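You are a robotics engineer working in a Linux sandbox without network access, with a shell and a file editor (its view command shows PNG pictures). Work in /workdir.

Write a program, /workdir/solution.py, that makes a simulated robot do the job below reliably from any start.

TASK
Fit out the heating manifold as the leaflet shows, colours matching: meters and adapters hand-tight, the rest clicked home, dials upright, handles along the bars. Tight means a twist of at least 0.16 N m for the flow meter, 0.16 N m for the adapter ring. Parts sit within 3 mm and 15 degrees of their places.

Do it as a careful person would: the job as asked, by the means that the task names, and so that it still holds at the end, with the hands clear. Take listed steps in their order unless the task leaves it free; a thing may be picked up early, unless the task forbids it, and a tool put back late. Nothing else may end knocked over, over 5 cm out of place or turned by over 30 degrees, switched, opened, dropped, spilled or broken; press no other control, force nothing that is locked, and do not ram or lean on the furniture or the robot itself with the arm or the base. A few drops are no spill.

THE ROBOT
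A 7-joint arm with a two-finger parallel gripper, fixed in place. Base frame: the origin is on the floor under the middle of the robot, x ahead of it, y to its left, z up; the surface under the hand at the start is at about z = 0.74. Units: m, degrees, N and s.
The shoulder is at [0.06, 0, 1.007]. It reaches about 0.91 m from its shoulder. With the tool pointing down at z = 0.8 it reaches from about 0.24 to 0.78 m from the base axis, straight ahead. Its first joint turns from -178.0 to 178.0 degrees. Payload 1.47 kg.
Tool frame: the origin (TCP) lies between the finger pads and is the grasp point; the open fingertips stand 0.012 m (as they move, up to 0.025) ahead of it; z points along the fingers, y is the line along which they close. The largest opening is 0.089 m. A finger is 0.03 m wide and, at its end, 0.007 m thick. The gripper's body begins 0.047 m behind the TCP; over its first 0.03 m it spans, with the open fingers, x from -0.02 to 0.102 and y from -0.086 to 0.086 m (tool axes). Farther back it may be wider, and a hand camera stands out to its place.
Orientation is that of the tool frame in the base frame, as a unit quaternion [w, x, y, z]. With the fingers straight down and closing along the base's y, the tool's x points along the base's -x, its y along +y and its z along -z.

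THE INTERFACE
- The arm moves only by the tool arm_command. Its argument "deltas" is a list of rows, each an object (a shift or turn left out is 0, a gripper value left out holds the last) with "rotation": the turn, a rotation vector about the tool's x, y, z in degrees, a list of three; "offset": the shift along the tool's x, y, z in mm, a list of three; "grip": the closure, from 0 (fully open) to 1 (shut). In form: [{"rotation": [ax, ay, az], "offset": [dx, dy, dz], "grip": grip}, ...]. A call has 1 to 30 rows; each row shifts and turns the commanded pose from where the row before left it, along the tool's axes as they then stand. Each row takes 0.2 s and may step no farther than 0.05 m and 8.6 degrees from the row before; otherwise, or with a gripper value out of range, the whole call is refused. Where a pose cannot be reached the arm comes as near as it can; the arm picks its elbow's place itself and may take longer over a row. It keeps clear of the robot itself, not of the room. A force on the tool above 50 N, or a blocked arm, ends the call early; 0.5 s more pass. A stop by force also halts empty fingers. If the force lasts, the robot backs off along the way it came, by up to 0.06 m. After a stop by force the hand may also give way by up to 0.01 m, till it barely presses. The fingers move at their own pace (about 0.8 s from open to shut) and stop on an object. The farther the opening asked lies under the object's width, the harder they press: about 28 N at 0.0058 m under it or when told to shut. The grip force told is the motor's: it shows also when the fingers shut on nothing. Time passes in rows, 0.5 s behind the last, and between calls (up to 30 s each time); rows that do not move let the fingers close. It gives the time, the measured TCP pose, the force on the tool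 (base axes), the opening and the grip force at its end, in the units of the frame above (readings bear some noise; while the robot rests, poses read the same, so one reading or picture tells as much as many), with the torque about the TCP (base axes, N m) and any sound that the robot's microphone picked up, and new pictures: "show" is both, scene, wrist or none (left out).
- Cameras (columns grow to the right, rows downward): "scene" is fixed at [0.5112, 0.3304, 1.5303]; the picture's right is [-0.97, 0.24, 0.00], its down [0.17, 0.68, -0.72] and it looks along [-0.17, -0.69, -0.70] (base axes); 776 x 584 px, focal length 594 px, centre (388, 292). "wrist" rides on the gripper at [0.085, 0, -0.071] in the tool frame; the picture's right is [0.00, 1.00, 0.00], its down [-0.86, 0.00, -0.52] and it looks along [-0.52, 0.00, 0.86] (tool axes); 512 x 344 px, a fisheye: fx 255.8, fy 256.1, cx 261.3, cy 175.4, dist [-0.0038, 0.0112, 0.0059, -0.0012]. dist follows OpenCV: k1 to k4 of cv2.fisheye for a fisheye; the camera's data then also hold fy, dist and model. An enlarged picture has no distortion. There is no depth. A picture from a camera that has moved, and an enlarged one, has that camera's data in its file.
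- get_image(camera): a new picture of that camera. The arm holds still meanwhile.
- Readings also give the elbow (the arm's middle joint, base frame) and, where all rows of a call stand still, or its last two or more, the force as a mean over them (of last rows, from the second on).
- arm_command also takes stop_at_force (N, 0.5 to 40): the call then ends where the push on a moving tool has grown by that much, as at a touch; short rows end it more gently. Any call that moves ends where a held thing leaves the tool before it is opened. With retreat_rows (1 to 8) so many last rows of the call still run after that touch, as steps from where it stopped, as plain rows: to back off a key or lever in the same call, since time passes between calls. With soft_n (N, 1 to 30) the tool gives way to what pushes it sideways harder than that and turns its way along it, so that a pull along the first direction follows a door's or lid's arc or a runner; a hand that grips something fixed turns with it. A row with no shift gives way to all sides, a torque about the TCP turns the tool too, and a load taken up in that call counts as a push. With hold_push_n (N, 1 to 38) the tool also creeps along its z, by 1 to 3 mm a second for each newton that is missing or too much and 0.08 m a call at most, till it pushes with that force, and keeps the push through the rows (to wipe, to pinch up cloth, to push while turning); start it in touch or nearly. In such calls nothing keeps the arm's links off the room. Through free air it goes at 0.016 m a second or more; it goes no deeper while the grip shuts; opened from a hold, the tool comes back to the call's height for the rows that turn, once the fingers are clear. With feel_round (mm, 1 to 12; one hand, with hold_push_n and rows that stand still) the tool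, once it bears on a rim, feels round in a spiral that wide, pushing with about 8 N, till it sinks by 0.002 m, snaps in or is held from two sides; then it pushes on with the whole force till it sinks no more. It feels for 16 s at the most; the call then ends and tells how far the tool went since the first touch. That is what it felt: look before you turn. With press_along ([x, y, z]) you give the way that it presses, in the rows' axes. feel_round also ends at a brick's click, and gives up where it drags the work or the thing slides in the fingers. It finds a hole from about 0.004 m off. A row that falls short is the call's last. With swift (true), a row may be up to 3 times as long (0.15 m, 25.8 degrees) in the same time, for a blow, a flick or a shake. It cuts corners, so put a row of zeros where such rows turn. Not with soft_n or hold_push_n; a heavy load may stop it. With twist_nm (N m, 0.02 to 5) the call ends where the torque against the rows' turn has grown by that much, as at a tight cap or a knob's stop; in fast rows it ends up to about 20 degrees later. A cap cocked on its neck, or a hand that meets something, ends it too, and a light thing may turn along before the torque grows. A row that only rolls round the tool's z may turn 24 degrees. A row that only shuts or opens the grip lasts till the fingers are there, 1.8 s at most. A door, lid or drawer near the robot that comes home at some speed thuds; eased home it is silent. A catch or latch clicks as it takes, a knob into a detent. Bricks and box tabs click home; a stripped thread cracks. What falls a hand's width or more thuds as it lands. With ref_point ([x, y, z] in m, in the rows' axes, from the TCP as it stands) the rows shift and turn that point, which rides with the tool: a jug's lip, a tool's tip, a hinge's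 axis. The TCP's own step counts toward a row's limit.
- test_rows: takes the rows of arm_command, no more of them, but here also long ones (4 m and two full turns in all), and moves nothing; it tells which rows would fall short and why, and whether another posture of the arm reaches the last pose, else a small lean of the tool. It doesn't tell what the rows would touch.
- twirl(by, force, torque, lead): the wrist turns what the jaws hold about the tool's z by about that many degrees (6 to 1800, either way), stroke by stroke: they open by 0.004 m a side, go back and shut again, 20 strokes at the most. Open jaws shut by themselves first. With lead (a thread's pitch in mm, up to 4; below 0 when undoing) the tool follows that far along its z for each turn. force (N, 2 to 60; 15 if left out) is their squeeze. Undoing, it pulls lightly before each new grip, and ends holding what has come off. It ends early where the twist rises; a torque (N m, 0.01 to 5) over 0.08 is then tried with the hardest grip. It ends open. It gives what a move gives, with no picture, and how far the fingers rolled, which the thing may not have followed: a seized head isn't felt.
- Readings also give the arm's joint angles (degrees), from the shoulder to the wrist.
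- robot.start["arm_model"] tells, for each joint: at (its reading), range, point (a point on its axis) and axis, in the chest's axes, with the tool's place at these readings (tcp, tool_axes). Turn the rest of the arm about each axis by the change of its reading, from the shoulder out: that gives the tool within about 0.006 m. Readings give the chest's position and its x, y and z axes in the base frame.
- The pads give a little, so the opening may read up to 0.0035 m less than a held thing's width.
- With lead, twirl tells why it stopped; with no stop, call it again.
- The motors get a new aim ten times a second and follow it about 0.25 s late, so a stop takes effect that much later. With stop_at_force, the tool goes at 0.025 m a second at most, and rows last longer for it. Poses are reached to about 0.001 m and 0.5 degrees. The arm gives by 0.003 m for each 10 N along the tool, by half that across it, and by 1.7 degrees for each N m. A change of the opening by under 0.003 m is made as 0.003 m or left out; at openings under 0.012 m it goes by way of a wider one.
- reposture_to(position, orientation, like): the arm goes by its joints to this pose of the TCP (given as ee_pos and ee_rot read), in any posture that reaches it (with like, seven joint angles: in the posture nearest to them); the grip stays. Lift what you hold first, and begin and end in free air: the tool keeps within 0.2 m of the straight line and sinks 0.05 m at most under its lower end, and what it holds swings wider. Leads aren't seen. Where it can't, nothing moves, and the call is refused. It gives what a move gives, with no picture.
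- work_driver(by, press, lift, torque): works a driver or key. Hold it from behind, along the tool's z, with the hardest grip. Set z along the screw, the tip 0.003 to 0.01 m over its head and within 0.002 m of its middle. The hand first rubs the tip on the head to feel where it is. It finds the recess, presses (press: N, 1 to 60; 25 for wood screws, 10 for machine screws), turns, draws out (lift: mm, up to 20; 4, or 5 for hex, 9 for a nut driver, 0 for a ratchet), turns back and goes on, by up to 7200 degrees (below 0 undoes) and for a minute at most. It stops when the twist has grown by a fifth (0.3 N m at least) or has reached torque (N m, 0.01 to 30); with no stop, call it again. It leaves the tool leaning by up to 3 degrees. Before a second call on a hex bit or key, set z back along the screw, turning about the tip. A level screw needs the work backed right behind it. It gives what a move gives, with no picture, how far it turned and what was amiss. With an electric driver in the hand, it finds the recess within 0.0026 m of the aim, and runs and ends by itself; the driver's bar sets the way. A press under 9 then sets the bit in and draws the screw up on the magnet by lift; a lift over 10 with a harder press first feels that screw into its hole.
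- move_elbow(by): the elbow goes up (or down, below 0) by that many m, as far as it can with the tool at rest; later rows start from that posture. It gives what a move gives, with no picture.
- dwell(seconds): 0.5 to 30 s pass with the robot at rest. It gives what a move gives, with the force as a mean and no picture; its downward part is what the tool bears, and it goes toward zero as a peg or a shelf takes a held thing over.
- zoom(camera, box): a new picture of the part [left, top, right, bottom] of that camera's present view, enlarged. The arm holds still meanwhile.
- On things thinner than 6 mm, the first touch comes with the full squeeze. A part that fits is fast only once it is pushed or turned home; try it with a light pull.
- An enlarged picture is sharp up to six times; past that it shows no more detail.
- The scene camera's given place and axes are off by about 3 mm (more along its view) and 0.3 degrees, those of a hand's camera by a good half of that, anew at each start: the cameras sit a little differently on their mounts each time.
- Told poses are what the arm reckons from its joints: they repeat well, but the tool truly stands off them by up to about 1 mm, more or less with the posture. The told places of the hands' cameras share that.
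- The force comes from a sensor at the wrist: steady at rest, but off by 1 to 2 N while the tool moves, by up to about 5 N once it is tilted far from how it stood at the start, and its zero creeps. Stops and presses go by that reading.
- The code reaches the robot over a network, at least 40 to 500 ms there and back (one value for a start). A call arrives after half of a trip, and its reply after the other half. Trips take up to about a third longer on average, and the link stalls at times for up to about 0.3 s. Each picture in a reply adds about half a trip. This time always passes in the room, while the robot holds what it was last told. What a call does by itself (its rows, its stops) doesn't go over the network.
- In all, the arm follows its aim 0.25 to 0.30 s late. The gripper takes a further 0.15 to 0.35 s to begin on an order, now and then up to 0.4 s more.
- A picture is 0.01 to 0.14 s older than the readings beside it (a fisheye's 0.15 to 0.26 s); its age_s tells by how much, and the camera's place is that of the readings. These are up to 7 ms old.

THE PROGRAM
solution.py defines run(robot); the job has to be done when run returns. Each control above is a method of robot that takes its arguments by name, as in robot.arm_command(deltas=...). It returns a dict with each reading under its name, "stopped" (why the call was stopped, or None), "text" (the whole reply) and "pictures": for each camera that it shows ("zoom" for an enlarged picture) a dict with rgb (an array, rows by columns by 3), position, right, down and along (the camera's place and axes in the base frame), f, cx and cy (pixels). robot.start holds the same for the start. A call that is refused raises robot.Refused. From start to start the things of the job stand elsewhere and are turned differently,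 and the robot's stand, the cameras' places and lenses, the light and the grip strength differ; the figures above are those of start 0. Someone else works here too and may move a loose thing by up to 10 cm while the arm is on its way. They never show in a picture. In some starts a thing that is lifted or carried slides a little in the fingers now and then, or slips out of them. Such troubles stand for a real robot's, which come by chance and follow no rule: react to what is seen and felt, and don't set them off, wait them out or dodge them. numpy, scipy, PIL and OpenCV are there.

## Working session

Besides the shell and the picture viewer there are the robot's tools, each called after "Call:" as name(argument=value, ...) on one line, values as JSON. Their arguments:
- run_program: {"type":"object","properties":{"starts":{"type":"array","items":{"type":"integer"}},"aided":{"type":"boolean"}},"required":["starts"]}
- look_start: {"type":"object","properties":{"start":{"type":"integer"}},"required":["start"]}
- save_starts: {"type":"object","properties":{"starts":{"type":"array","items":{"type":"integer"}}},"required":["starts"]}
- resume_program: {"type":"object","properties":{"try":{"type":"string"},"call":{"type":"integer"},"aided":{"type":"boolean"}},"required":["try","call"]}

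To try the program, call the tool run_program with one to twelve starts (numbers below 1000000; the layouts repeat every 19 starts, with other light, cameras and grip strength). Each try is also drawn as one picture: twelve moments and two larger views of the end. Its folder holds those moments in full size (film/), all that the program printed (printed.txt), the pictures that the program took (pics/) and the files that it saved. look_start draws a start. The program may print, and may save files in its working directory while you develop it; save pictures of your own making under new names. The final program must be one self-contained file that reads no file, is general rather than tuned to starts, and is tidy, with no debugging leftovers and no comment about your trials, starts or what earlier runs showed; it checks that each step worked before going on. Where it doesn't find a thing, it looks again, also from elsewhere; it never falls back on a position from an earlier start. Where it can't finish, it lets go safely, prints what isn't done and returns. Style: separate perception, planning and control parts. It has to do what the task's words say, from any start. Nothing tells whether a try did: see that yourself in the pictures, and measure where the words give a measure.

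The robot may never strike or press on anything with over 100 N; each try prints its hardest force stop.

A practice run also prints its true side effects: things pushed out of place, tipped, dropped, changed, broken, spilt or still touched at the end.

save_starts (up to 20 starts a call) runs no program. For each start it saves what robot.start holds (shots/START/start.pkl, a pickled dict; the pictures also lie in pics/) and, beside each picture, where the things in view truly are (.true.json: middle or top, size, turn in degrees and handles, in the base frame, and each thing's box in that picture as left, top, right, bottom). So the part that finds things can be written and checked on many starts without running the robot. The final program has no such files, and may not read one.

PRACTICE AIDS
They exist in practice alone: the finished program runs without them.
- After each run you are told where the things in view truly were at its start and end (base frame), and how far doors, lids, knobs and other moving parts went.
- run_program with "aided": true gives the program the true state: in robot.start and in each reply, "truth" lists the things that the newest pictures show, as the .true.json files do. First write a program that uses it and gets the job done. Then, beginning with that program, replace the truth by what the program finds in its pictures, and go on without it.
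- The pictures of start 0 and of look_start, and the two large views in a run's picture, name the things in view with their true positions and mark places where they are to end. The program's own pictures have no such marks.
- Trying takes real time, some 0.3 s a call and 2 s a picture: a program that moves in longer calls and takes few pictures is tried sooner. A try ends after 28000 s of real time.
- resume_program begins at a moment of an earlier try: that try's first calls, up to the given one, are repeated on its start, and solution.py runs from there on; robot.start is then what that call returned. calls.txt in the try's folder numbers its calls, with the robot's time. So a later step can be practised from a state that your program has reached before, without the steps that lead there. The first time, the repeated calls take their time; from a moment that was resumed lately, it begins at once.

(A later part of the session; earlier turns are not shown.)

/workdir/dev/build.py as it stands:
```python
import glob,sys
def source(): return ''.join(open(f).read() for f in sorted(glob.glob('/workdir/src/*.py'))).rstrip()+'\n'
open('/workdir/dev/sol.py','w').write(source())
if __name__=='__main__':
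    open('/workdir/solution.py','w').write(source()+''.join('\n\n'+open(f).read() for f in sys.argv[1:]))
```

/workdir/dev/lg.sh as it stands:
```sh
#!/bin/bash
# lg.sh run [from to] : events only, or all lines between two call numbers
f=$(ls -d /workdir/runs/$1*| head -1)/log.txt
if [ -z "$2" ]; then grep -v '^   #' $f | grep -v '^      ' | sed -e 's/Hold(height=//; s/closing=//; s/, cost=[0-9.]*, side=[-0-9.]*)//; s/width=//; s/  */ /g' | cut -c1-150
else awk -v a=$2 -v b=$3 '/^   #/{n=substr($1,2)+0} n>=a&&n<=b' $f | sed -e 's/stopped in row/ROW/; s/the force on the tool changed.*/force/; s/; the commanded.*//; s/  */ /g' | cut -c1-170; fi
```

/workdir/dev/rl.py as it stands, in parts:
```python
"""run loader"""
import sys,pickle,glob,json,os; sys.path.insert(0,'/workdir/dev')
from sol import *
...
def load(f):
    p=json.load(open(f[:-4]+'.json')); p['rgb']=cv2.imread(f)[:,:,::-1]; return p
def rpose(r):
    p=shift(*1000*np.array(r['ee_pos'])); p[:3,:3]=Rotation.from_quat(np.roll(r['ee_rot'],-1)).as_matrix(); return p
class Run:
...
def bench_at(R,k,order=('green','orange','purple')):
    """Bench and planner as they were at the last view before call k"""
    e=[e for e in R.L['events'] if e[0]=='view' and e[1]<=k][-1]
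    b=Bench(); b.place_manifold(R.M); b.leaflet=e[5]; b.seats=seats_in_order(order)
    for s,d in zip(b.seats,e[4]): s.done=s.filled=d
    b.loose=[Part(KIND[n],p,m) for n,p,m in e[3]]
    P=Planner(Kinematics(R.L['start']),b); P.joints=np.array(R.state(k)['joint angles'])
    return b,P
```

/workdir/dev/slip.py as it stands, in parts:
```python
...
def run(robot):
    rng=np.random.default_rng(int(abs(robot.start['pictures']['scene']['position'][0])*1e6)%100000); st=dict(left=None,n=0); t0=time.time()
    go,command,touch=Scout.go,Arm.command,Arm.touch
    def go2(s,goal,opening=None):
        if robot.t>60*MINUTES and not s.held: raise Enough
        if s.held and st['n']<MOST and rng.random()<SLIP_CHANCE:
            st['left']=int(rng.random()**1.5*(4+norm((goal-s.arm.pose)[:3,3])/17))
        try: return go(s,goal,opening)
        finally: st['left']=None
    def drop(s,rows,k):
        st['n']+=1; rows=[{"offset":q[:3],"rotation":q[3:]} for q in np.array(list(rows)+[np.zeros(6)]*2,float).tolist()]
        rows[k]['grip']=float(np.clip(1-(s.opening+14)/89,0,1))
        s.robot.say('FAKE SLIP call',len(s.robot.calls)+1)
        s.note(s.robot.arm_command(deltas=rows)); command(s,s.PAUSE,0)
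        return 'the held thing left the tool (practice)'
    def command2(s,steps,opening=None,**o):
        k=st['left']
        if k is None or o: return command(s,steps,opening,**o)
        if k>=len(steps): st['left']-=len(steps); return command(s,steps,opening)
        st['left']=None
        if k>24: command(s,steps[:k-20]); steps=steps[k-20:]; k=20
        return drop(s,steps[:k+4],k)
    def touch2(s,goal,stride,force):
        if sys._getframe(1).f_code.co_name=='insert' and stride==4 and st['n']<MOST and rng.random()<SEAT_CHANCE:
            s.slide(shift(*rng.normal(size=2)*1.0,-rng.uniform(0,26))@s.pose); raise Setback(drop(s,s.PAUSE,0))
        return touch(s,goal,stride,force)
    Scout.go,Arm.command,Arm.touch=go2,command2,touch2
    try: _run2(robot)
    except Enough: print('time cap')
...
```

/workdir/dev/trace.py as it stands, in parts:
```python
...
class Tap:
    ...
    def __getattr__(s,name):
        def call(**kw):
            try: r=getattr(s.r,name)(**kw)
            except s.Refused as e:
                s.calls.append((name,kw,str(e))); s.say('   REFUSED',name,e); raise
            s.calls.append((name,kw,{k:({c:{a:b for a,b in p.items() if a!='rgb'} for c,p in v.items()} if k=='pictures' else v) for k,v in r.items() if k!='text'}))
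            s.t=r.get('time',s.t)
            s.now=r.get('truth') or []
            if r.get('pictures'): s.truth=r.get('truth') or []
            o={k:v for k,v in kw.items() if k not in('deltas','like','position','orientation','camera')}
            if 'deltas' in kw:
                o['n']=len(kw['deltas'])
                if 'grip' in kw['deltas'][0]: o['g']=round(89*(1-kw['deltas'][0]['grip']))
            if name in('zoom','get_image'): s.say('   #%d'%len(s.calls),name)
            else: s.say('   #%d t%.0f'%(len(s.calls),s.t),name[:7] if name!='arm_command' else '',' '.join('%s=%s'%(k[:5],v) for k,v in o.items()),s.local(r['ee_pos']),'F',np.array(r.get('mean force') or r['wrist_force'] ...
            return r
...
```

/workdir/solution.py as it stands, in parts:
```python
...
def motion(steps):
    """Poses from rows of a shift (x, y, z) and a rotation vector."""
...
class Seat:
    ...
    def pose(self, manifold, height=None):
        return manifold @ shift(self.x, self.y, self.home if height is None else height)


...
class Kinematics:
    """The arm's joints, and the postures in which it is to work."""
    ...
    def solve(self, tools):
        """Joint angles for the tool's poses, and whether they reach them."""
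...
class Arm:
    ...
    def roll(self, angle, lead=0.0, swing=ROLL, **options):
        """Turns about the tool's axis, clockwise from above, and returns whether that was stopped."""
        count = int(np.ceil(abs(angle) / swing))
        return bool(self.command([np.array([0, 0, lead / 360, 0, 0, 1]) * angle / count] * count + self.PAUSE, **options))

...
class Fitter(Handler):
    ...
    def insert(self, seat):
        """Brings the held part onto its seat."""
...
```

```bash
cd /workdir; sed -i 's/if robot.t>60/if s.arm.robot.t>60/' dev/slip.py; rm -rf runs/020_*; python3 dev/build.py dev/trace.py dev/slip.py; cat > dev/smoke.py <<'EOF'
# replays a logged run's first replies through solution.py to catch plain errors
import sys,os,importlib.util; sys.path.insert(0,'/workdir/dev')
import rl,numpy as np,glob
R=rl.Run(sys.argv[1] if len(sys.argv)>1 else '019_start20'); os.chdir('/tmp')
spec=importlib.util.spec_from_file_location('S','/workdir/solution.py'); S=importlib.util.module_from_spec(spec); sys.modules['S']=S; spec.loader.exec_module(S)
class Stop(BaseException): pass
class Robot:
    class Refused(Exception): pass
    def __init__(s):
        s.start=dict(R.L['start']); s.K=S.Kinematics(s.start); s.pose=rl.rpose(s.start); s.w=0.0889; s.n=0; s.pics=list(R.files)
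    def reply(s):
        j,_=s.K.solve(s.pose[None]); q=np.roll(S.Rotation.from_matrix(s.pose[:3,:3]).as_quat(),1)
        return {'time':s.n,'ee_pos':list(s.pose[:3,3]/1000),'ee_rot':list(q),'joint angles':list(j[0]),'width':s.w,'moment':[0,0,0],'wrist_force':[0,0,0],'stopped':None}
    def arm_command(s,deltas,**k):
        s.n+=1
        if s.n>int(sys.argv[2] if len(sys.argv)>2 else 48): raise Stop
        for d in deltas:
            s.pose=s.pose@S.motion(list(d['offset'])+list(d['rotation']))
            if 'grip' in d: s.w=0.089*(1-d['grip'])
        return s.reply()
    def reposture_to(s,**k): return s.reply()
    def pic(s,name): return {'pictures':{name:rl.load(R.files[s.pics.pop(0)])}}
    def get_image(s,camera): return {**s.reply(),**s.pic(camera)}
    def zoom(s,**k): return s.pic('zoom')
try: S.run(Robot())
except Stop: print('smoke ok')
EOF
python3 dev/smoke.py 2>&1 | tail -5; grep -v '^   #\|^      ' /tmp/log.txt | tail -8 | cut -c1-140
```

```text
done 0/17, setbacks 2, cpu 109 s
smoke ok
ORDER ('green', 'orange', 'purple')
SURVEY 17 call 39 
SEAT flow meter on the flow bar at -62 mm call 39 t 25
  sight flow meter [  79.7 -148.6   12. ] lean 96 m0.67 moved 1.1 
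SETBACK the fingers did not close on the flow meter call 47
SEAT flow meter on the flow bar at -62 mm call 52 t 36
SETBACK the flow meter is not where it was call 59
SEAT flow meter on the flow bar at -62 mm call 67 t 47
```

Call:
run_program(starts=[38,39,40,41,42,43,44,45,46,47,48,49], aided=true)

```text
start 38: the program ran to its end; ended at 2878 s after 1382 calls; force stops 0; side effects: none; picture: runs/021_start38/film.png
truly, at the start (base frame, m): flow meter middle [0.196, -0.77, 0.752], turned 109.0 degrees; locking collar middle [0.281, -0.748, 0.748], turned 11.0 degrees; adapter ring middle [0.216, -0.391, 0.749], turned 58.0 degrees; green actuator middle [0.636, -0.408, 0.765], turned -110.0 degrees; flow meter middle [0.486, -0.498, 0.757], turned -14.0 degrees; locking collar middle [0.235, -0.713, 0.748], turned 142.0 degrees; adapter ring middle [0.091, -0.542, 0.749], turned -93.0 degrees; orange actuator middle [0.463, -0.036, 0.765], turned 33.0 degrees; flow meter middle [0.236, -0.529, 0.752], turned 43.0 degrees; locking collar middle [0.152, -0.425, 0.748], turned -159.0 degrees; adapter ring middle [0.048, -0.686, 0.749], turned 25.0 degrees; purple actuator middle [0.688, -0.229, 0.765], turned -58.0 degrees; air vent middle [0.567, -0.453, 0.756], turned -2.0 degrees; red thermometer middle [0.591, -0.081, 0.756], turned -60.0 degrees; red valve handle middle [0.432, -0.259, 0.749], turned -159.0 degrees; blue thermometer middle [0.738, -0.163, 0.756], turned -171.0 degrees
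truly, at the end (base frame, m): flow meter middle [0.448, -0.404, 0.764], turned -179.0 degrees; locking collar middle [0.281, -0.748, 0.748], turned 11.0 degrees; adapter ring middle [0.41, -0.365, 0.802], turned -146.0 degrees; green actuator middle [0.41, -0.365, 0.827], turned 164.0 degrees; flow meter middle [0.391, -0.433, 0.764], turned 132.0 degrees; locking collar middle [0.235, -0.713, 0.748], turned 142.0 degrees; adapter ring middle [0.366, -0.409, 0.802], turned -24.0 degrees; orange actuator middle [0.366, -0.409, 0.827], turned -18.0 degrees; flow meter middle [0.474, -0.428, 0.858], turned 167.0 degrees; locking collar middle [0.474, -0.428, 0.844], turned -147.0 degrees; adapter ring middle [0.323, -0.452, 0.802], turned 31.0 degrees; purple actuator middle [0.323, -0.452, 0.827], turned -73.0 degrees; air vent middle [0.342, -0.56, 0.854], turned -71.0 degrees; red thermometer middle [0.509, -0.393, 0.842], turned -134.0 degrees; red valve handle middle [0.547, -0.356, 0.844], turned -135.0 degrees; blue thermometer middle [0.445, -0.329, 0.81], turned -136.0 degrees
done 13/17, setbacks 13, cpu 623 s

start 39: the program ran to its end; ended at 3408 s after 1704 calls; force stops 0; side effects: none; picture: runs/021_start39/film.png
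truly, at the start (base frame, m): flow meter middle [0.444, -0.109, 0.752], turned 94.0 degrees; locking collar middle [0.743, -0.343, 0.748], turned 62.0 degrees; adapter ring middle [0.592, -0.508, 0.749], turned -122.0 degrees; green actuator middle [0.456, 0.036, 0.765], turned -58.0 degrees; flow meter middle [0.479, -0.502, 0.752], turned -177.0 degrees; locking collar middle [0.79, -0.409, 0.748], turned -137.0 degrees; adapter ring middle [0.735, -0.124, 0.749], turned -157.0 degrees; orange actuator middle [0.523, 0.274, 0.765], turned 25.0 degrees; flow meter middle [0.485, -0.224, 0.752], turned -156.0 degrees; locking collar middle [0.357, -0.361, 0.748], turned 161.0 degrees; adapter ring middle [0.355, -0.155, 0.749], turned -179.0 degrees; purple actuator middle [0.417, 0.268, 0.765], turned -90.0 degrees; air vent middle [0.765, -0.3, 0.756], turned -60.0 degrees; red thermometer middle [0.762, 0.151, 0.756], turned 133.0 degrees; red valve handle middle [0.458, 0.438, 0.749], turned 119.0 degrees; blue thermometer middle [0.692, 0.299, 0.756], turned 125.0 degrees
truly, at the end (base frame, m): flow meter middle [0.638, -0.03, 0.858], turned -34.0 degrees; locking collar middle [0.638, 0.032, 0.844], turned 0.0 degrees; adapter ring middle [0.548, -0.03, 0.802], turned 98.0 degrees; green actuator middle [0.548, 0.032, 0.827], turned -68.0 degrees; flow meter middle [0.638, -0.092, 0.858], turned -167.0 degrees; locking collar middle [0.638, -0.092, 0.844], turned 56.0 degrees; adapter ring middle [0.75, -0.114, 0.759], turned -161.0 degrees; orange actuator middle [0.548, -0.03, 0.827], turned 19.0 degrees; flow meter middle [0.638, 0.032, 0.858], turned 51.0 degrees; locking collar middle [0.638, -0.03, 0.844], turned -149.0 degrees; adapter ring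 middle [0.548, 0.032, 0.802], turned -2.0 degrees; purple actuator middle [0.417, 0.268, 0.765], turned -90.0 degrees; air vent middle [0.638, -0.154, 0.854], turned 43.0 degrees; red thermometer middle [0.888, 0.358, 0.759], turned -120.0 degrees; red valve handle middle [0.638, 0.135, 0.844], turned -90.0 degrees; blue thermometer middle [0.548, 0.082, 0.81], turned -90.0 degrees
done 14/17, setbacks 38, cpu 795 s

start 40: the program ran to its end; ended at 2516 s after 1234 calls; force stops 0; side effects: none; picture: runs/021_start40/film.png
truly, at the start (base frame, m): flow meter middle [0.492, -0.197, 0.752], turned -159.0 degrees; locking collar middle [0.684, -0.264, 0.748], turned 126.0 degrees; adapter ring middle [0.759, -0.083, 0.749], turned -166.0 degrees; green actuator middle [0.576, 0.427, 0.765], turned -95.0 degrees; flow meter middle [0.387, -0.275, 0.752], turned 28.0 degrees; locking collar middle [0.771, -0.149, 0.748], turned 155.0 degrees; adapter ring middle [0.772, -0.248, 0.749], turned 177.0 degrees; orange actuator middle [0.38, 0.197, 0.765], turned -139.0 degrees; flow meter middle [0.592, -0.162, 0.752], turned -127.0 degrees; locking collar middle [0.407, -0.08, 0.748], turned -13.0 degrees; adapter ring middle [0.535, -0.403, 0.749], turned -46.0 degrees; purple actuator middle [0.564, 0.318, 0.765], turned 117.0 degrees; air vent middle [0.713, -0.001, 0.756], turned 37.0 degrees; red thermometer middle [0.444, 0.055, 0.756], turned 78.0 degrees; red valve handle middle [0.731, 0.15, 0.749], turned 69.0 degrees; blue thermometer middle [0.496, 0.321, 0.756], turned 69.0 degrees
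truly, at the end (base frame, m): flow meter middle [0.638, 0.082, 0.858], turned 91.0 degrees; locking collar middle [0.638, -0.042, 0.844], turned -168.0 degrees; adapter ring middle [0.548, 0.082, 0.802], turned 48.0 degrees; green actuator middle [0.548, 0.082, 0.827], turned -140.0 degrees; flow meter middle [0.638, -0.042, 0.858], turned 64.0 degrees; locking collar middle [0.638, 0.082, 0.844], turned 79.0 degrees; adapter ring middle [0.548, 0.02, 0.802], turned 125.0 degrees; orange actuator middle [0.548, 0.02, 0.827], turned -138.0 degrees; flow meter middle [0.638, 0.02, 0.858], turned 34.0 degrees; locking collar middle [0.638, 0.02, 0.844], turned 34.0 degrees; adapter ring middle [0.548, -0.042, 0.802], turned 124.0 degrees; purple actuator middle [0.548, -0.042, 0.827], turned 52.0 degrees; air vent middle [0.638, -0.104, 0.854], turned 80.0 degrees; red thermometer middle [0.638, 0.132, 0.842], turned -90.0 degrees; red valve handle middle [0.638, 0.185, 0.844], turned -90.0 degrees; blue thermometer middle [0.548, 0.132, 0.81], turned -88.0 degrees
done 17/17, setbacks 11, cpu 355 s

start 41: the program ran to its end; ended at 2847 s after 1273 calls; force stops 0; side effects: none; picture: runs/021_start41/film.png
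truly, at the start (base frame, m): flow meter middle [0.606, -0.321, 0.752], turned 172.0 degrees; locking collar middle [0.477, -0.16, 0.748], turned 4.0 degrees; adapter ring middle [0.476, -0.075, 0.749], turned 15.0 degrees; green actuator middle [0.583, 0.35, 0.765], turned -45.0 degrees; flow meter middle [0.532, 0.073, 0.752], turned -175.0 degrees; locking collar middle [0.776, -0.121, 0.748], turned 121.0 degrees; adapter ring middle [0.713, -0.289, 0.749], turned 133.0 degrees; orange actuator middle [0.41, 0.25, 0.765], turned -43.0 degrees; flow meter middle [0.784, -0.329, 0.752], turned -94.0 degrees; locking collar middle [0.752, -0.046, 0.748], turned -163.0 degrees; adapter ring middle [0.67, -0.418, 0.749], turned -151.0 degrees; purple actuator middle [0.784, 0.322, 0.765], turned 100.0 degrees; air vent middle [0.408, -0.163, 0.756], turned 15.0 degrees; red thermometer middle [0.741, 0.238, 0.756], turned -4.0 degrees; red valve handle middle [0.434, 0.46, 0.749], turned 124.0 degrees; blue thermometer middle [0.742, 0.445, 0.756], turned -152.0 degrees
truly, at the end (base frame, m): flow meter middle [0.688, -0.042, 0.858], turned -73.0 degrees; locking collar middle [0.688, 0.082, 0.844], turned 78.0 degrees; adapter ring middle [0.598, 0.082, 0.802], turned -161.0 degrees; green actuator middle [0.598, 0.082, 0.827], turned -94.0 degrees; flow meter middle [0.688, 0.082, 0.858], turned -14.0 degrees; locking collar middle [0.688, 0.02, 0.844], turned -124.0 degrees; adapter ring middle [0.598, 0.02, 0.802], turned -15.0 degrees; orange actuator middle [0.598, 0.02, 0.827], turned -103.0 degrees; flow meter middle [0.688, 0.02, 0.858], turned 146.0 degrees; locking collar middle [0.689, -0.001, 0.769], turned 41.0 degrees; adapter ring middle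 [0.598, -0.042, 0.802], turned -116.0 degrees; purple actuator middle [0.598, -0.042, 0.827], turned 56.0 degrees; air vent middle [0.688, -0.104, 0.854], turned -114.0 degrees; red thermometer middle [0.688, 0.132, 0.842], turned -94.0 degrees; red valve handle middle [0.688, 0.185, 0.844], turned -90.0 degrees; blue thermometer middle [0.598, 0.132, 0.81], turned -90.0 degrees
done 16/17, setbacks 10, cpu 495 s

start 42: the program ran to its end; ended at 2642 s after 1288 calls; force stops 0; side effects: none; picture: runs/021_start42/film.png
truly, at the start (base frame, m): flow meter middle [0.702, -0.479, 0.752], turned 30.0 degrees; locking collar middle [0.468, -0.203, 0.748], turned -95.0 degrees; adapter ring middle [0.658, -0.39, 0.749], turned 82.0 degrees; green actuator middle [0.62, 0.309, 0.765], turned 140.0 degrees; flow meter middle [0.764, -0.273, 0.752], turned 98.0 degrees; locking collar middle [0.696, -0.152, 0.748], turned -102.0 degrees; adapter ring middle [0.42, -0.436, 0.749], turned -154.0 degrees; orange actuator middle [0.352, 0.154, 0.765], turned 119.0 degrees; flow meter middle [0.756, -0.013, 0.752], turned -51.0 degrees; locking collar middle [0.756, -0.103, 0.748], turned 118.0 degrees; adapter ring middle [0.536, -0.433, 0.749], turned 153.0 degrees; purple actuator middle [0.805, 0.229, 0.765], turned 133.0 degrees; air vent middle [0.569, -0.341, 0.756], turned 109.0 degrees; red thermometer middle [0.682, -0.078, 0.756], turned -49.0 degrees; red valve handle middle [0.708, 0.096, 0.749], turned -150.0 degrees; blue thermometer middle [0.664, 0.389, 0.756], turned 118.0 degrees
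truly, at the end (base frame, m): flow meter middle [0.638, 0.032, 0.858], turned 155.0 degrees; locking collar middle [0.638, -0.092, 0.844], turned -97.0 degrees; adapter ring middle [0.548, 0.032, 0.802], turned -41.0 degrees; green actuator middle [0.548, 0.032, 0.827], turned 145.0 degrees; flow meter middle [0.638, -0.092, 0.858], turned 164.0 degrees; locking collar middle [0.638, -0.03, 0.844], turned -103.0 degrees; adapter ring middle [0.548, -0.092, 0.802], turned 18.0 degrees; orange actuator middle [0.548, -0.03, 0.827], turned 83.0 degrees; locking collar middle [0.638, 0.032, 0.844], turned 134.0 degrees; adapter ring middle [0.548, -0.03, 0.802], turned 55.0 degrees; purple actuator middle [0.548, -0.092, 0.827], turned 138.0 degrees; air vent middle [0.638, -0.154, 0.854], turned -89.0 degrees; red thermometer middle [0.638, 0.082, 0.842], turned -92.0 degrees; red valve handle middle [0.638, 0.135, 0.844], turned 90.0 degrees; blue thermometer middle [0.548, 0.082, 0.81], turned -89.0 degrees; blue valve handle middle [0.548, 0.135, 0.812], turned -90.0 degrees
done 17/17, setbacks 14, cpu 414 s

start 43: the program ran to its end; ended at 2550 s after 1124 calls; force stops 0; side effects: none; picture: runs/021_start43/film.png
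truly, at the start (base frame, m): flow meter middle [0.723, -0.336, 0.752], turned 2.0 degrees; locking collar middle [0.502, -0.242, 0.748], turned 49.0 degrees; adapter ring middle [0.71, -0.057, 0.749], turned 120.0 degrees; green actuator middle [0.805, 0.335, 0.765], turned -119.0 degrees; flow meter middle [0.748, 0.103, 0.752], turned -129.0 degrees; locking collar middle [0.43, 0.059, 0.748], turned 23.0 degrees; adapter ring middle [0.692, -0.224, 0.749], turned -29.0 degrees; orange actuator middle [0.604, 0.419, 0.765], turned 174.0 degrees; flow meter middle [0.524, -0.309, 0.752], turned -174.0 degrees; locking collar middle [0.776, 0.02, 0.748], turned -141.0 degrees; adapter ring middle [0.326, -0.207, 0.749], turned -106.0 degrees; purple actuator middle [0.344, 0.426, 0.765], turned -118.0 degrees; air vent middle [0.419, -0.041, 0.756], turned -123.0 degrees; red thermometer middle [0.421, 0.349, 0.756], turned 9.0 degrees; red valve handle middle [0.708, 0.361, 0.749], turned 155.0 degrees; blue thermometer middle [0.387, 0.225, 0.756], turned 160.0 degrees
truly, at the end (base frame, m): flow meter middle [0.638, 0.008, 0.858], turned 160.0 degrees; locking collar middle [0.638, 0.008, 0.844], turned -16.0 degrees; adapter ring middle [0.548, 0.132, 0.802], turned -78.0 degrees; green actuator middle [0.548, 0.132, 0.827], turned -139.0 degrees; flow meter middle [0.638, 0.132, 0.858], turned -98.0 degrees; locking collar middle [0.638, 0.132, 0.844], turned 29.0 degrees; adapter ring middle [0.548, 0.07, 0.802], turned 30.0 degrees; orange actuator middle [0.548, 0.07, 0.827], turned -160.0 degrees; flow meter middle [0.638, 0.07, 0.858], turned 118.0 degrees; locking collar middle [0.638, 0.07, 0.844], turned -144.0 degrees; adapter ring middle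 [0.548, 0.008, 0.802], turned -101.0 degrees; purple actuator middle [0.548, 0.008, 0.827], turned 166.0 degrees; air vent middle [0.638, -0.054, 0.854], turned -71.0 degrees; red thermometer middle [0.638, 0.182, 0.842], turned -89.0 degrees; red valve handle middle [0.638, 0.235, 0.844], turned -90.0 degrees; blue thermometer middle [0.548, 0.182, 0.81], turned -91.0 degrees
done 17/17, setbacks 9, cpu 277 s

start 44: the program did not end by itself; ended at 1873 s after 873 calls; force stops 0; side effects: none; picture: runs/021_start44/film.png
truly, at the start (base frame, m): flow meter middle [0.467, -0.028, 0.752], turned -86.0 degrees; locking collar middle [0.464, -0.223, 0.748], turned -127.0 degrees; adapter ring middle [0.483, -0.449, 0.749], turned -128.0 degrees; green actuator middle [0.735, 0.002, 0.765], turned -143.0 degrees; flow meter middle [0.614, -0.434, 0.752], turned -115.0 degrees; locking collar middle [0.637, -0.505, 0.748], turned 10.0 degrees; adapter ring middle [0.519, -0.547, 0.749], turned 165.0 degrees; orange actuator middle [0.486, 0.202, 0.765], turned -39.0 degrees; flow meter middle [0.744, -0.505, 0.752], turned 120.0 degrees; locking collar middle [0.714, -0.197, 0.748], turned 103.0 degrees; adapter ring middle [0.814, -0.434, 0.749], turned 39.0 degrees; purple actuator middle [0.651, 0.249, 0.765], turned 152.0 degrees; air vent middle [0.375, -0.304, 0.756], turned -172.0 degrees; red thermometer middle [0.444, -0.101, 0.756], turned -89.0 degrees; red valve handle middle [0.58, 0.289, 0.749], turned 175.0 degrees; blue thermometer middle [0.453, 0.088, 0.756], turned -78.0 degrees
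truly, at the end (base frame, m):

start 45: the program ran to its end; ended at 2812 s after 1341 calls; force stops 0; side effects: none; picture: runs/021_start45/film.png
truly, at the start (base frame, m): flow meter middle [0.734, 0.031, 0.752], turned -10.0 degrees; locking collar middle [0.507, -0.389, 0.748], turned -150.0 degrees; adapter ring middle [0.665, -0.344, 0.749], turned 135.0 degrees; green actuator middle [0.834, 0.26, 0.765], turned 144.0 degrees; flow meter middle [0.733, -0.178, 0.752], turned -75.0 degrees; locking collar middle [0.764, -0.31, 0.748], turned -54.0 degrees; adapter ring middle [0.449, -0.474, 0.749], turned 69.0 degrees; orange actuator middle [0.621, 0.411, 0.765], turned 78.0 degrees; flow meter middle [0.751, -0.441, 0.752], turned 97.0 degrees; locking collar middle [0.764, -0.067, 0.748], turned 24.0 degrees; adapter ring middle [0.575, -0.362, 0.749], turned -175.0 degrees; purple actuator middle [0.406, 0.379, 0.765], turned -32.0 degrees; air vent middle [0.421, -0.012, 0.756], turned -88.0 degrees; red thermometer middle [0.685, 0.312, 0.756], turned 32.0 degrees; red valve handle middle [0.75, 0.277, 0.749], turned -110.0 degrees; blue thermometer middle [0.47, 0.268, 0.756], turned 136.0 degrees
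truly, at the end (base frame, m): flow meter middle [0.638, 0.032, 0.858], turned -23.0 degrees; locking collar middle [0.641, -0.085, 0.883], turned -116.0 degrees; adapter ring middle [0.548, 0.032, 0.802], turned -88.0 degrees; green actuator middle [0.548, 0.032, 0.827], turned 84.0 degrees; flow meter middle [0.638, -0.092, 0.858], turned -59.0 degrees; locking collar middle [0.638, -0.03, 0.844], turned 6.0 degrees; adapter ring middle [0.548, -0.092, 0.802], turned 176.0 degrees; orange actuator middle [0.548, -0.03, 0.827], turned -57.0 degrees; flow meter middle [0.638, -0.03, 0.858], turned 114.0 degrees; locking collar middle [0.638, 0.032, 0.844], turned -83.0 degrees; adapter ring middle [0.548, -0.03, 0.802], turned 58.0 degrees; purple actuator middle [0.548, -0.092, 0.827], turned -92.0 degrees; air vent middle [0.638, -0.154, 0.854], turned -113.0 degrees; red thermometer middle [0.638, 0.082, 0.842], turned -91.0 degrees; red valve handle middle [0.638, 0.135, 0.844], turned -90.0 degrees; blue thermometer middle [0.548, 0.082, 0.81], turned -92.0 degrees
done 16/17, setbacks 23, cpu 499 s

start 46: the program ran to its end; ended at 2989 s after 1336 calls; force stops 0; side effects: none; picture: runs/021_start46/film.png
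truly, at the start (base frame, m): flow meter middle [0.637, -0.277, 0.752], turned -46.0 degrees; locking collar middle [0.501, -0.326, 0.748], turned 20.0 degrees; adapter ring middle [0.39, -0.004, 0.749], turned -84.0 degrees; green actuator middle [0.448, 0.222, 0.765], turned 47.0 degrees; flow meter middle [0.469, -0.242, 0.752], turned -22.0 degrees; locking collar middle [0.817, -0.339, 0.748], turned -137.0 degrees; adapter ring middle [0.339, -0.264, 0.749], turned -123.0 degrees; orange actuator middle [0.701, 0.443, 0.765], turned 7.0 degrees; flow meter middle [0.742, -0.254, 0.752], turned -54.0 degrees; locking collar middle [0.721, 0.059, 0.748], turned -115.0 degrees; adapter ring middle [0.633, -0.393, 0.749], turned 83.0 degrees; purple actuator middle [0.714, 0.141, 0.765], turned 164.0 degrees; air vent middle [0.698, -0.045, 0.758], turned -14.0 degrees; red thermometer middle [0.434, 0.42, 0.756], turned -36.0 degrees; red valve handle middle [0.537, 0.344, 0.749], turned 79.0 degrees; blue thermometer middle [0.508, 0.569, 0.756], turned 113.0 degrees
truly, at the end (base frame, m): flow meter middle [0.638, 0.132, 0.858], turned 163.0 degrees; locking collar middle [0.638, 0.132, 0.844], turned 50.0 degrees; flow meter middle [0.638, 0.07, 0.858], turned -167.0 degrees; locking collar middle [0.638, 0.07, 0.844], turned -83.0 degrees; flow meter middle [0.656, 0.127, 0.764], turned -74.0 degrees; locking collar middle [0.742, -0.015, 0.748], turned 145.0 degrees; air vent middle [0.638, -0.054, 0.854], turned 135.0 degrees; red thermometer middle [0.638, 0.182, 0.842], turned -89.0 degrees; red valve handle middle [0.638, 0.235, 0.844], turned 90.0 degrees; blue thermometer middle [0.548, 0.182, 0.81], turned -87.0 degrees; blue valve handle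 middle [0.548, 0.235, 0.812], turned 89.0 degrees
done 15/17, setbacks 12, cpu 481 s

start 47: the program ran to its end; ended at 3325 s after 1502 calls; force stops 0; side effects: none; picture: runs/021_start47/film.png
truly, at the start (base frame, m): flow meter middle [0.49, -0.297, 0.752], turned -160.0 degrees; locking collar middle [0.456, 0.059, 0.748], turned 103.0 degrees; adapter ring middle [0.548, -0.426, 0.749], turned -100.0 degrees; green actuator middle [0.477, 0.279, 0.765], turned -5.0 degrees; flow meter middle [0.351, -0.093, 0.752], turned -3.0 degrees; locking collar middle [0.792, -0.042, 0.748], turned -3.0 degrees; adapter ring middle [0.612, -0.36, 0.749], turned 63.0 degrees; orange actuator middle [0.81, 0.327, 0.765], turned -92.0 degrees; flow meter middle [0.581, -0.208, 0.752], turned 13.0 degrees; locking collar middle [0.706, -0.084, 0.748], turned -143.0 degrees; adapter ring middle [0.746, -0.459, 0.749], turned 168.0 degrees; purple actuator middle [0.531, 0.392, 0.765], turned -89.0 degrees; air vent middle [0.43, -0.113, 0.756], turned 90.0 degrees; red thermometer middle [0.599, 0.453, 0.756], turned -87.0 degrees; red valve handle middle [0.696, 0.137, 0.749], turned 130.0 degrees; blue thermometer middle [0.79, 0.237, 0.756], turned -166.0 degrees
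truly, at the end (base frame, m): flow meter middle [0.638, -0.092, 0.858], turned -55.0 degrees; locking collar middle [0.638, -0.03, 0.844], turned 58.0 degrees; adapter ring middle [0.548, -0.03, 0.802], turned 143.0 degrees; green actuator middle [0.548, 0.032, 0.827], turned -39.0 degrees; flow meter middle [0.638, -0.03, 0.858], turned 165.0 degrees; locking collar middle [0.638, 0.032, 0.844], turned 3.0 degrees; adapter ring middle [0.548, 0.032, 0.802], turned -79.0 degrees; orange actuator middle [0.548, -0.03, 0.827], turned 178.0 degrees; flow meter middle [0.638, 0.032, 0.858], turned -74.0 degrees; locking collar middle [0.638, -0.096, 0.882], turned -138.0 degrees; adapter ring middle [0.548, -0.092, 0.802], turned 120.0 degrees; red thermometer middle [0.638, 0.082, 0.842], turned -91.0 degrees; red valve handle middle [0.638, 0.135, 0.844], turned 90.0 degrees; blue thermometer middle [0.548, 0.082, 0.81], turned -88.0 degrees; blue valve handle middle [0.548, 0.135, 0.812], turned 90.0 degrees
done 14/17, setbacks 9, cpu 575 s

start 48: the program ran to its end; ended at 2821 s after 1224 calls; force stops 0; side effects: none; picture: runs/021_start48/film.png
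truly, at the start (base frame, m): flow meter middle [0.622, -0.384, 0.752], turned 100.0 degrees; locking collar middle [0.77, -0.186, 0.748], turned -148.0 degrees; adapter ring middle [0.363, -0.228, 0.749], turned -39.0 degrees; green actuator middle [0.449, -0.014, 0.765], turned 142.0 degrees; flow meter middle [0.672, -0.31, 0.752], turned -124.0 degrees; locking collar middle [0.534, -0.496, 0.748], turned 98.0 degrees; adapter ring middle [0.386, -0.515, 0.749], turned 24.0 degrees; orange actuator middle [0.784, 0.222, 0.765], turned -61.0 degrees; flow meter middle [0.753, -0.462, 0.752], turned -29.0 degrees; locking collar middle [0.703, -0.188, 0.748], turned 108.0 degrees; adapter ring middle [0.774, -0.27, 0.749], turned 13.0 degrees; purple actuator middle [0.52, 0.204, 0.765], turned 165.0 degrees; air vent middle [0.481, -0.244, 0.756], turned 43.0 degrees; red thermometer middle [0.596, 0.31, 0.756], turned -169.0 degrees; red valve handle middle [0.695, -0.061, 0.749], turned 70.0 degrees; blue thermometer middle [0.754, 0.059, 0.756], turned 75.0 degrees
truly, at the end (base frame, m): adapter ring middle [0.548, -0.068, 0.802], turned 151.0 degrees; green actuator middle [0.548, -0.068, 0.827], turned 117.0 degrees; locking collar middle [0.638, -0.13, 0.844], turned 115.0 degrees; adapter ring middle [0.548, -0.192, 0.802], turned 55.0 degrees; orange actuator middle [0.548, -0.13, 0.827], turned 111.0 degrees; flow meter middle [0.638, -0.068, 0.858], turned 30.0 degrees; locking collar middle [0.638, -0.068, 0.844], turned 152.0 degrees; adapter ring middle [0.548, -0.13, 0.802], turned -17.0 degrees; purple actuator middle [0.548, -0.192, 0.827], turned 88.0 degrees; red thermometer middle [0.638, -0.018, 0.842], turned -90.0 degrees; red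 valve handle middle [0.638, 0.035, 0.844], turned -90.0 degrees; blue thermometer middle [0.548, -0.018, 0.81], turned -86.0 degrees; blue valve handle middle [0.548, 0.035, 0.812], turned 90.0 degrees; manifold leaflet middle [0.943, -0.13, 0.873], turned -96.0 degrees
done 17/17, setbacks 14, cpu 430 s

start 49: the program ran to its end; ended at 2386 s after 1122 calls; force stops 0; side effects: none; picture: runs/021_start49/film.png
truly, at the start (base frame, m): flow meter middle [0.741, -0.048, 0.752], turned 75.0 degrees; locking collar middle [0.766, -0.206, 0.748], turned -76.0 degrees; adapter ring middle [0.667, -0.525, 0.749], turned -129.0 degrees; green actuator middle [0.448, 0.338, 0.765], turned -166.0 degrees; flow meter middle [0.445, -0.057, 0.752], turned -148.0 degrees; locking collar middle [0.704, -0.122, 0.748], turned -95.0 degrees; adapter ring middle [0.668, -0.363, 0.749], turned -70.0 degrees; orange actuator middle [0.763, 0.184, 0.765], turned -87.0 degrees; flow meter middle [0.35, -0.176, 0.752], turned 121.0 degrees; locking collar middle [0.512, -0.372, 0.748], turned 154.0 degrees; adapter ring middle [0.475, -0.453, 0.749], turned -69.0 degrees; purple actuator middle [0.739, 0.068, 0.765], turned 34.0 degrees; air vent middle [0.393, -0.394, 0.756], turned 147.0 degrees; red thermometer middle [0.683, 0.346, 0.756], turned -31.0 degrees; red valve handle middle [0.603, 0.308, 0.749], turned 53.0 degrees; blue thermometer middle [0.781, 0.38, 0.756], turned -83.0 degrees
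truly, at the end (base frame, m): flow meter middle [0.638, 0.032, 0.858], turned -93.0 degrees; locking collar middle [0.638, -0.03, 0.844], turned 14.0 degrees; adapter ring middle [0.548, -0.092, 0.802], turned -129.0 degrees; green actuator middle [0.548, 0.032, 0.827], turned 129.0 degrees; locking collar middle [0.638, 0.032, 0.844], turned -51.0 degrees; adapter ring middle [0.548, 0.032, 0.802], turned 134.0 degrees; orange actuator middle [0.548, -0.03, 0.827], turned 176.0 degrees; flow meter middle [0.638, -0.092, 0.858], turned 111.0 degrees; locking collar middle [0.638, -0.092, 0.844], turned 160.0 degrees; adapter ring middle [0.548, -0.03, 0.802], turned 165.0 degrees; purple actuator middle [0.548, -0.092, 0.827], turned 89.0 degrees; air vent middle [0.638, -0.154, 0.854], turned -144.0 degrees; red thermometer middle [0.638, 0.082, 0.842], turned -83.0 degrees; red valve handle middle [0.638, 0.135, 0.844], turned 90.0 degrees; blue thermometer middle [0.548, 0.082, 0.81], turned -93.0 degrees; blue valve handle middle [0.548, 0.135, 0.812], turned 90.0 degrees
done 17/17, setbacks 7, cpu 279 s
```

```bash
cd /workdir; ls runs/021_start44 | head; tail -c 600 runs/021_start44/printed.txt; tail -3 runs/021_start44/calls.txt | cut -c1-200; tail -8 runs/021_start44/log.txt | cut -c1-170
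```

```text
calls.txt
film
film.png
log.txt
pics
printed.txt
solution.py
871 1871.6 s arm_command
872 1872.7 s arm_command
873 1872.8 s zoom
   #869 zoom
SEAT red thermometer on the flow bar at -112 mm call 869 t 1859.2
SETBACK there is no way to grasp the red thermometer call 869
   #870 t1870  stop_=12 n=8 [ 119.7 -177.4  264.2] F [-0.1  0.5  0. ] Mz 0.0 w88.8 j7 -113  
   #871 t1872  n=3 g=89 [ 163.8 -208.6  249.6] F [-0.3  0.1  0.2] Mz -0.01 w88.8 j7 -114  
   #872 t1873  n=2 [ 163.2 -208.3  233.7] F [-0.2  0.6  0.3] Mz -0.02 w88.8 j7 -114  
   #873 zoom
SEAT blue thermometer on the return bar at -112 mm call 873 t 1872.7
```

```bash
cd /workdir/dev; cat > ev.sh <<'EOF'
#!/bin/bash
# ev.sh run : slips, setbacks and inspections only; repeats folded
./lg.sh $1 | grep -E "SETBACK|INSPECT|SEAT" | sed -e 's/ t [0-9.]*$//; s/SETBACK/  !/; s/the held thing left the tool (practice)/FAKE/; s/stopped in row [0-9]*: the held thing left the tool/REAL/; s/ on the / /; s/ bar at//; s/ yaw.*)\x27)//' | awk '/^SEAT/{s=$0; sub(/ call.*/,"",s); if(s!=last){hold=s;last=s}; next} {if(hold){printf "\n%s:", substr(hold,6); hold=""}; gsub(/^ +/,""); gsub(/call /,"#"); if($0!~/INSPECT None/) printf " %s;", $0} END{print ""}' | cut -c1-${2:-420}
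EOF
chmod +x ev.sh; for s in 38 39 41 45 46 47; do echo "== $s"; ./ev.sh 021_start$s; done
```

```text
== 38

flow meter flow -62 mm: ! the flow meter has slid in the fingers #91; ! FAKE #94; INSPECT ('flow meter [-70.1 37. 116.6] lean 21 m0.63', 'TRUE-est [ 247.5 -89.8 -104.6] tilt 96 #99; ! the flow meter has slid in the fingers #153;
flow meter flow 0 mm: ! the flow meter has slid in the fingers #251; ! FAKE #287; INSPECT ('flow meter [-10. 37.1 119.6] lean 22 m0.58', 'TRUE-est [-52.3 7.1 -1.7] tilt 0 #292; ! FAKE #329; ! FAKE #426; ! no flow meter is to be seen #538;
flow meter flow 62 mm: ! no flow meter is to be seen #590;
adapter ring return -62 mm: ! REAL #625; ! FAKE #641;
adapter ring return 0 mm: ! the fingers did not close adapter ring #741;
green actuator return -62 mm: ! FAKE #891; INSPECT ('green actuator [-62.5 -45.2 87.5] lean 0 m0.91', 'TRUE-est [ 0.9 -0.4 0.4] tilt 0 #896; INSPECT ('green actuator [-62.6 -45.2 87.8] lean 0 m0.89', 'TRUE-est [ 1. -0.5 0.1] tilt 0 #903; ! FAKE #920; INSPECT ('green actuator [-62.3 -45.2 86.5] lean 0 m0.90', 'TRUE-est [ 0.8 -0.4 0.5] tilt 0 #925; INSPECT ('green actuator [-62. -45.3 86.5] lean 0 m0.90', 'TRUE-est [ 0
air vent flow 124 mm: ! FAKE #1042;
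flow meter flow 0 mm: ! no flow meter is to be seen #1329;
flow meter flow 62 mm: ! no flow meter is to be seen #1381;
== 39

flow meter flow -62 mm: ! REAL #51;
flow meter flow 62 mm: ! FAKE #196;
locking collar flow 0 mm: ! FAKE #336; ! FAKE #352; ! REAL #367;
adapter ring return -62 mm: ! FAKE #485;
adapter ring return 62 mm: ! FAKE #679; ! the arm does not get there #696; ! the adapter ring is not where it was #714; ! the adapter ring is not where it was #738; ! the adapter ring is not where it was #826; ! the adapter ring is not where it was #848; ! the adapter ring is not where it was #910; ! the adapter ring is not where it was #937;
red thermometer flow -112 mm: ! FAKE #1103; ! there is no way to grasp the red thermometer #1204; ! there is no way to grasp the red thermometer #1208; ! there is no way to grasp the red thermometer #1212; ! there is no way to grasp the red thermometer #1216; ! there is no way to grasp the red thermometer #1220; ! there is no way to grasp the red thermometer #1224; ! there is no way to grasp the red thermometer #1228
adapter ring return 62 mm: ! the adapter ring is not where it was #1375; ! the adapter ring is not where it was #1402; ! the adapter ring is not where it was #1490; ! the adapter ring is not where it was #1514; ! the adapter ring is not where it was #1535; ! the adapter ring is not where it was #1559; ! the adapter ring is not where it was #1623; ! the adapter ring is not where it was #1654;
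red thermometer flow -112 mm: ! there is no way to grasp the red thermometer #1670; ! there is no way to grasp the red thermometer #1674; ! there is no way to grasp the red thermometer #1678; ! there is no way to grasp the red thermometer #1682; ! there is no way to grasp the red thermometer #1686; ! there is no way to grasp the red thermometer #1690; ! there is no way to grasp the red thermometer #1694; ! there is n
== 41

flow meter flow 0 mm: ! FAKE #133; ! FAKE #167;
flow meter flow 62 mm: ! FAKE #251; ! FAKE #267;
locking collar flow -62 mm: ! FAKE #351; ! the fingers did not close locking collar #363; ! REAL #379;
locking collar flow 0 mm: ! FAKE #421; ! FAKE #473; ! FAKE #490;
locking collar flow 62 mm: ! no locking collar is to be seen #631;
locking collar flow 62 mm: ! no locking collar is to be seen #1272;
== 45

flow meter flow -62 mm: ! FAKE #91;
flow meter flow 0 mm: ! FAKE #164; ! FAKE #217; ! FAKE #252; ! FAKE #312; INSPECT ('flow meter [ -8.3 36.9 117.6] lean 21 m0.62', 'TRUE-est [-54.3 8.3 0.4] tilt 0 #317; ! FAKE #378; INSPECT ('flow meter [ -8.4 36.8 117.6] lean 21 m0.64', 'TRUE-est [-54.3 8.3 0.4] tilt 0 #383;
locking collar flow 62 mm: ! FAKE #647; ! the locking collar is not where it was #670; ! the locking collar is not where it was #743; ! there is no way to grasp the locking collar #750; ! the locking collar is not where it was #765; ! there is no way to grasp the locking collar #769; ! there is no way to grasp the locking collar #773; ! there is no way to grasp the locking collar #777;
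adapter ring return -62 mm: ! FAKE #798; INSPECT ('adapter ring [-61.9 -45. 65.4] lean 0 m0.78', 'TRUE-est [-0.5 0.2 0.6] tilt 0 #805; INSPECT ('adapter ring [-61.7 -45.3 65.6] lean 0 m0.79', 'TRUE-est [-0.7 0.4 0.4] tilt 0 #812;
locking collar flow 62 mm: ! there is no way to grasp the locking collar #1306; ! there is no way to grasp the locking collar #1311; ! there is no way to grasp the locking collar #1315; ! there is no way to grasp the locking collar #1319; ! there is no way to grasp the locking collar #1323; ! there is no way to grasp the locking collar #1327; ! there is no way to grasp the locking collar #1332; ! there is no way to g
== 46

flow meter flow -62 mm: ! the arm does not get there #42;
flow meter flow 62 mm: ! the flow meter has slid in the fingers #230; ! the flow meter has slid in the fingers #262; ! FAKE #301; ! no flow meter is to be seen #415;
locking collar flow -62 mm: ! FAKE #425;
locking collar flow 0 mm: ! FAKE #489; INSPECT ('locking collar [ 3.7 46.6 104.1] lean 30 m0.84', 'TRUE-est [-4.3 -2.1 0.8] tilt 0 #494; INSPECT ('locking collar [ 0.4 44.9 104.5] lean 0 m0.99', 'TRUE-est [-1.1 -0.3 0.5] tilt 0 #500;
adapter ring return 0 mm: ! FAKE #641; INSPECT ('adapter ring [ -0.1 -45.1 65.6] lean 0 m0.77', 'TRUE-est [-0.7 -0.4 0.3] tilt 0 #646; INSPECT ('adapter ring [ -0.3 -45.1 65.7] lean 0 m0.81', 'TRUE-est [-0.5 -0.4 0.2] tilt 0 #653;
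green actuator return -62 mm: ! FAKE #797; ! FAKE #821;
orange actuator return 0 mm: ! FAKE #883;
red thermometer flow -112 mm: ! FAKE #1036; ! the red thermometer does not go onto its seat #1084;
flow meter flow 62 mm: ! no flow meter is to be seen #1335;
== 47

flow meter flow 0 mm: ! FAKE #177; INSPECT ('flow meter [ -1. 44.5 123.9] lean 0 m0.79', 'TRUE-est [-0.2 0.8 -0.8] tilt 0 #184; INSPECT ('flow meter [ -0.1 45.4 122.5] lean 0 m0.79', 'TRUE-est [-1.1 -0.1 0.6] tilt 0 #190;
flow meter flow 62 mm: ! FAKE #262;
locking collar flow -62 mm: ! FAKE #358;
locking collar flow 62 mm: ! FAKE #449; ! the locking collar is not where it was #527; ! no locking collar is to be seen #638;
adapter ring return 62 mm: ! FAKE #813;
purple actuator return 62 mm: ! FAKE #957; ! FAKE #980; ! FAKE #983; ! no purple actuator is to be seen #1100;
air vent flow 124 mm: ! no air vent is to be seen #1153;
locking collar flow 62 mm: ! no locking collar is to be seen #1398;
purple actuator return 62 mm: ! no purple actuator is to be seen #1450;
air vent flow 124 mm: ! no air vent is to be seen #1501;
```

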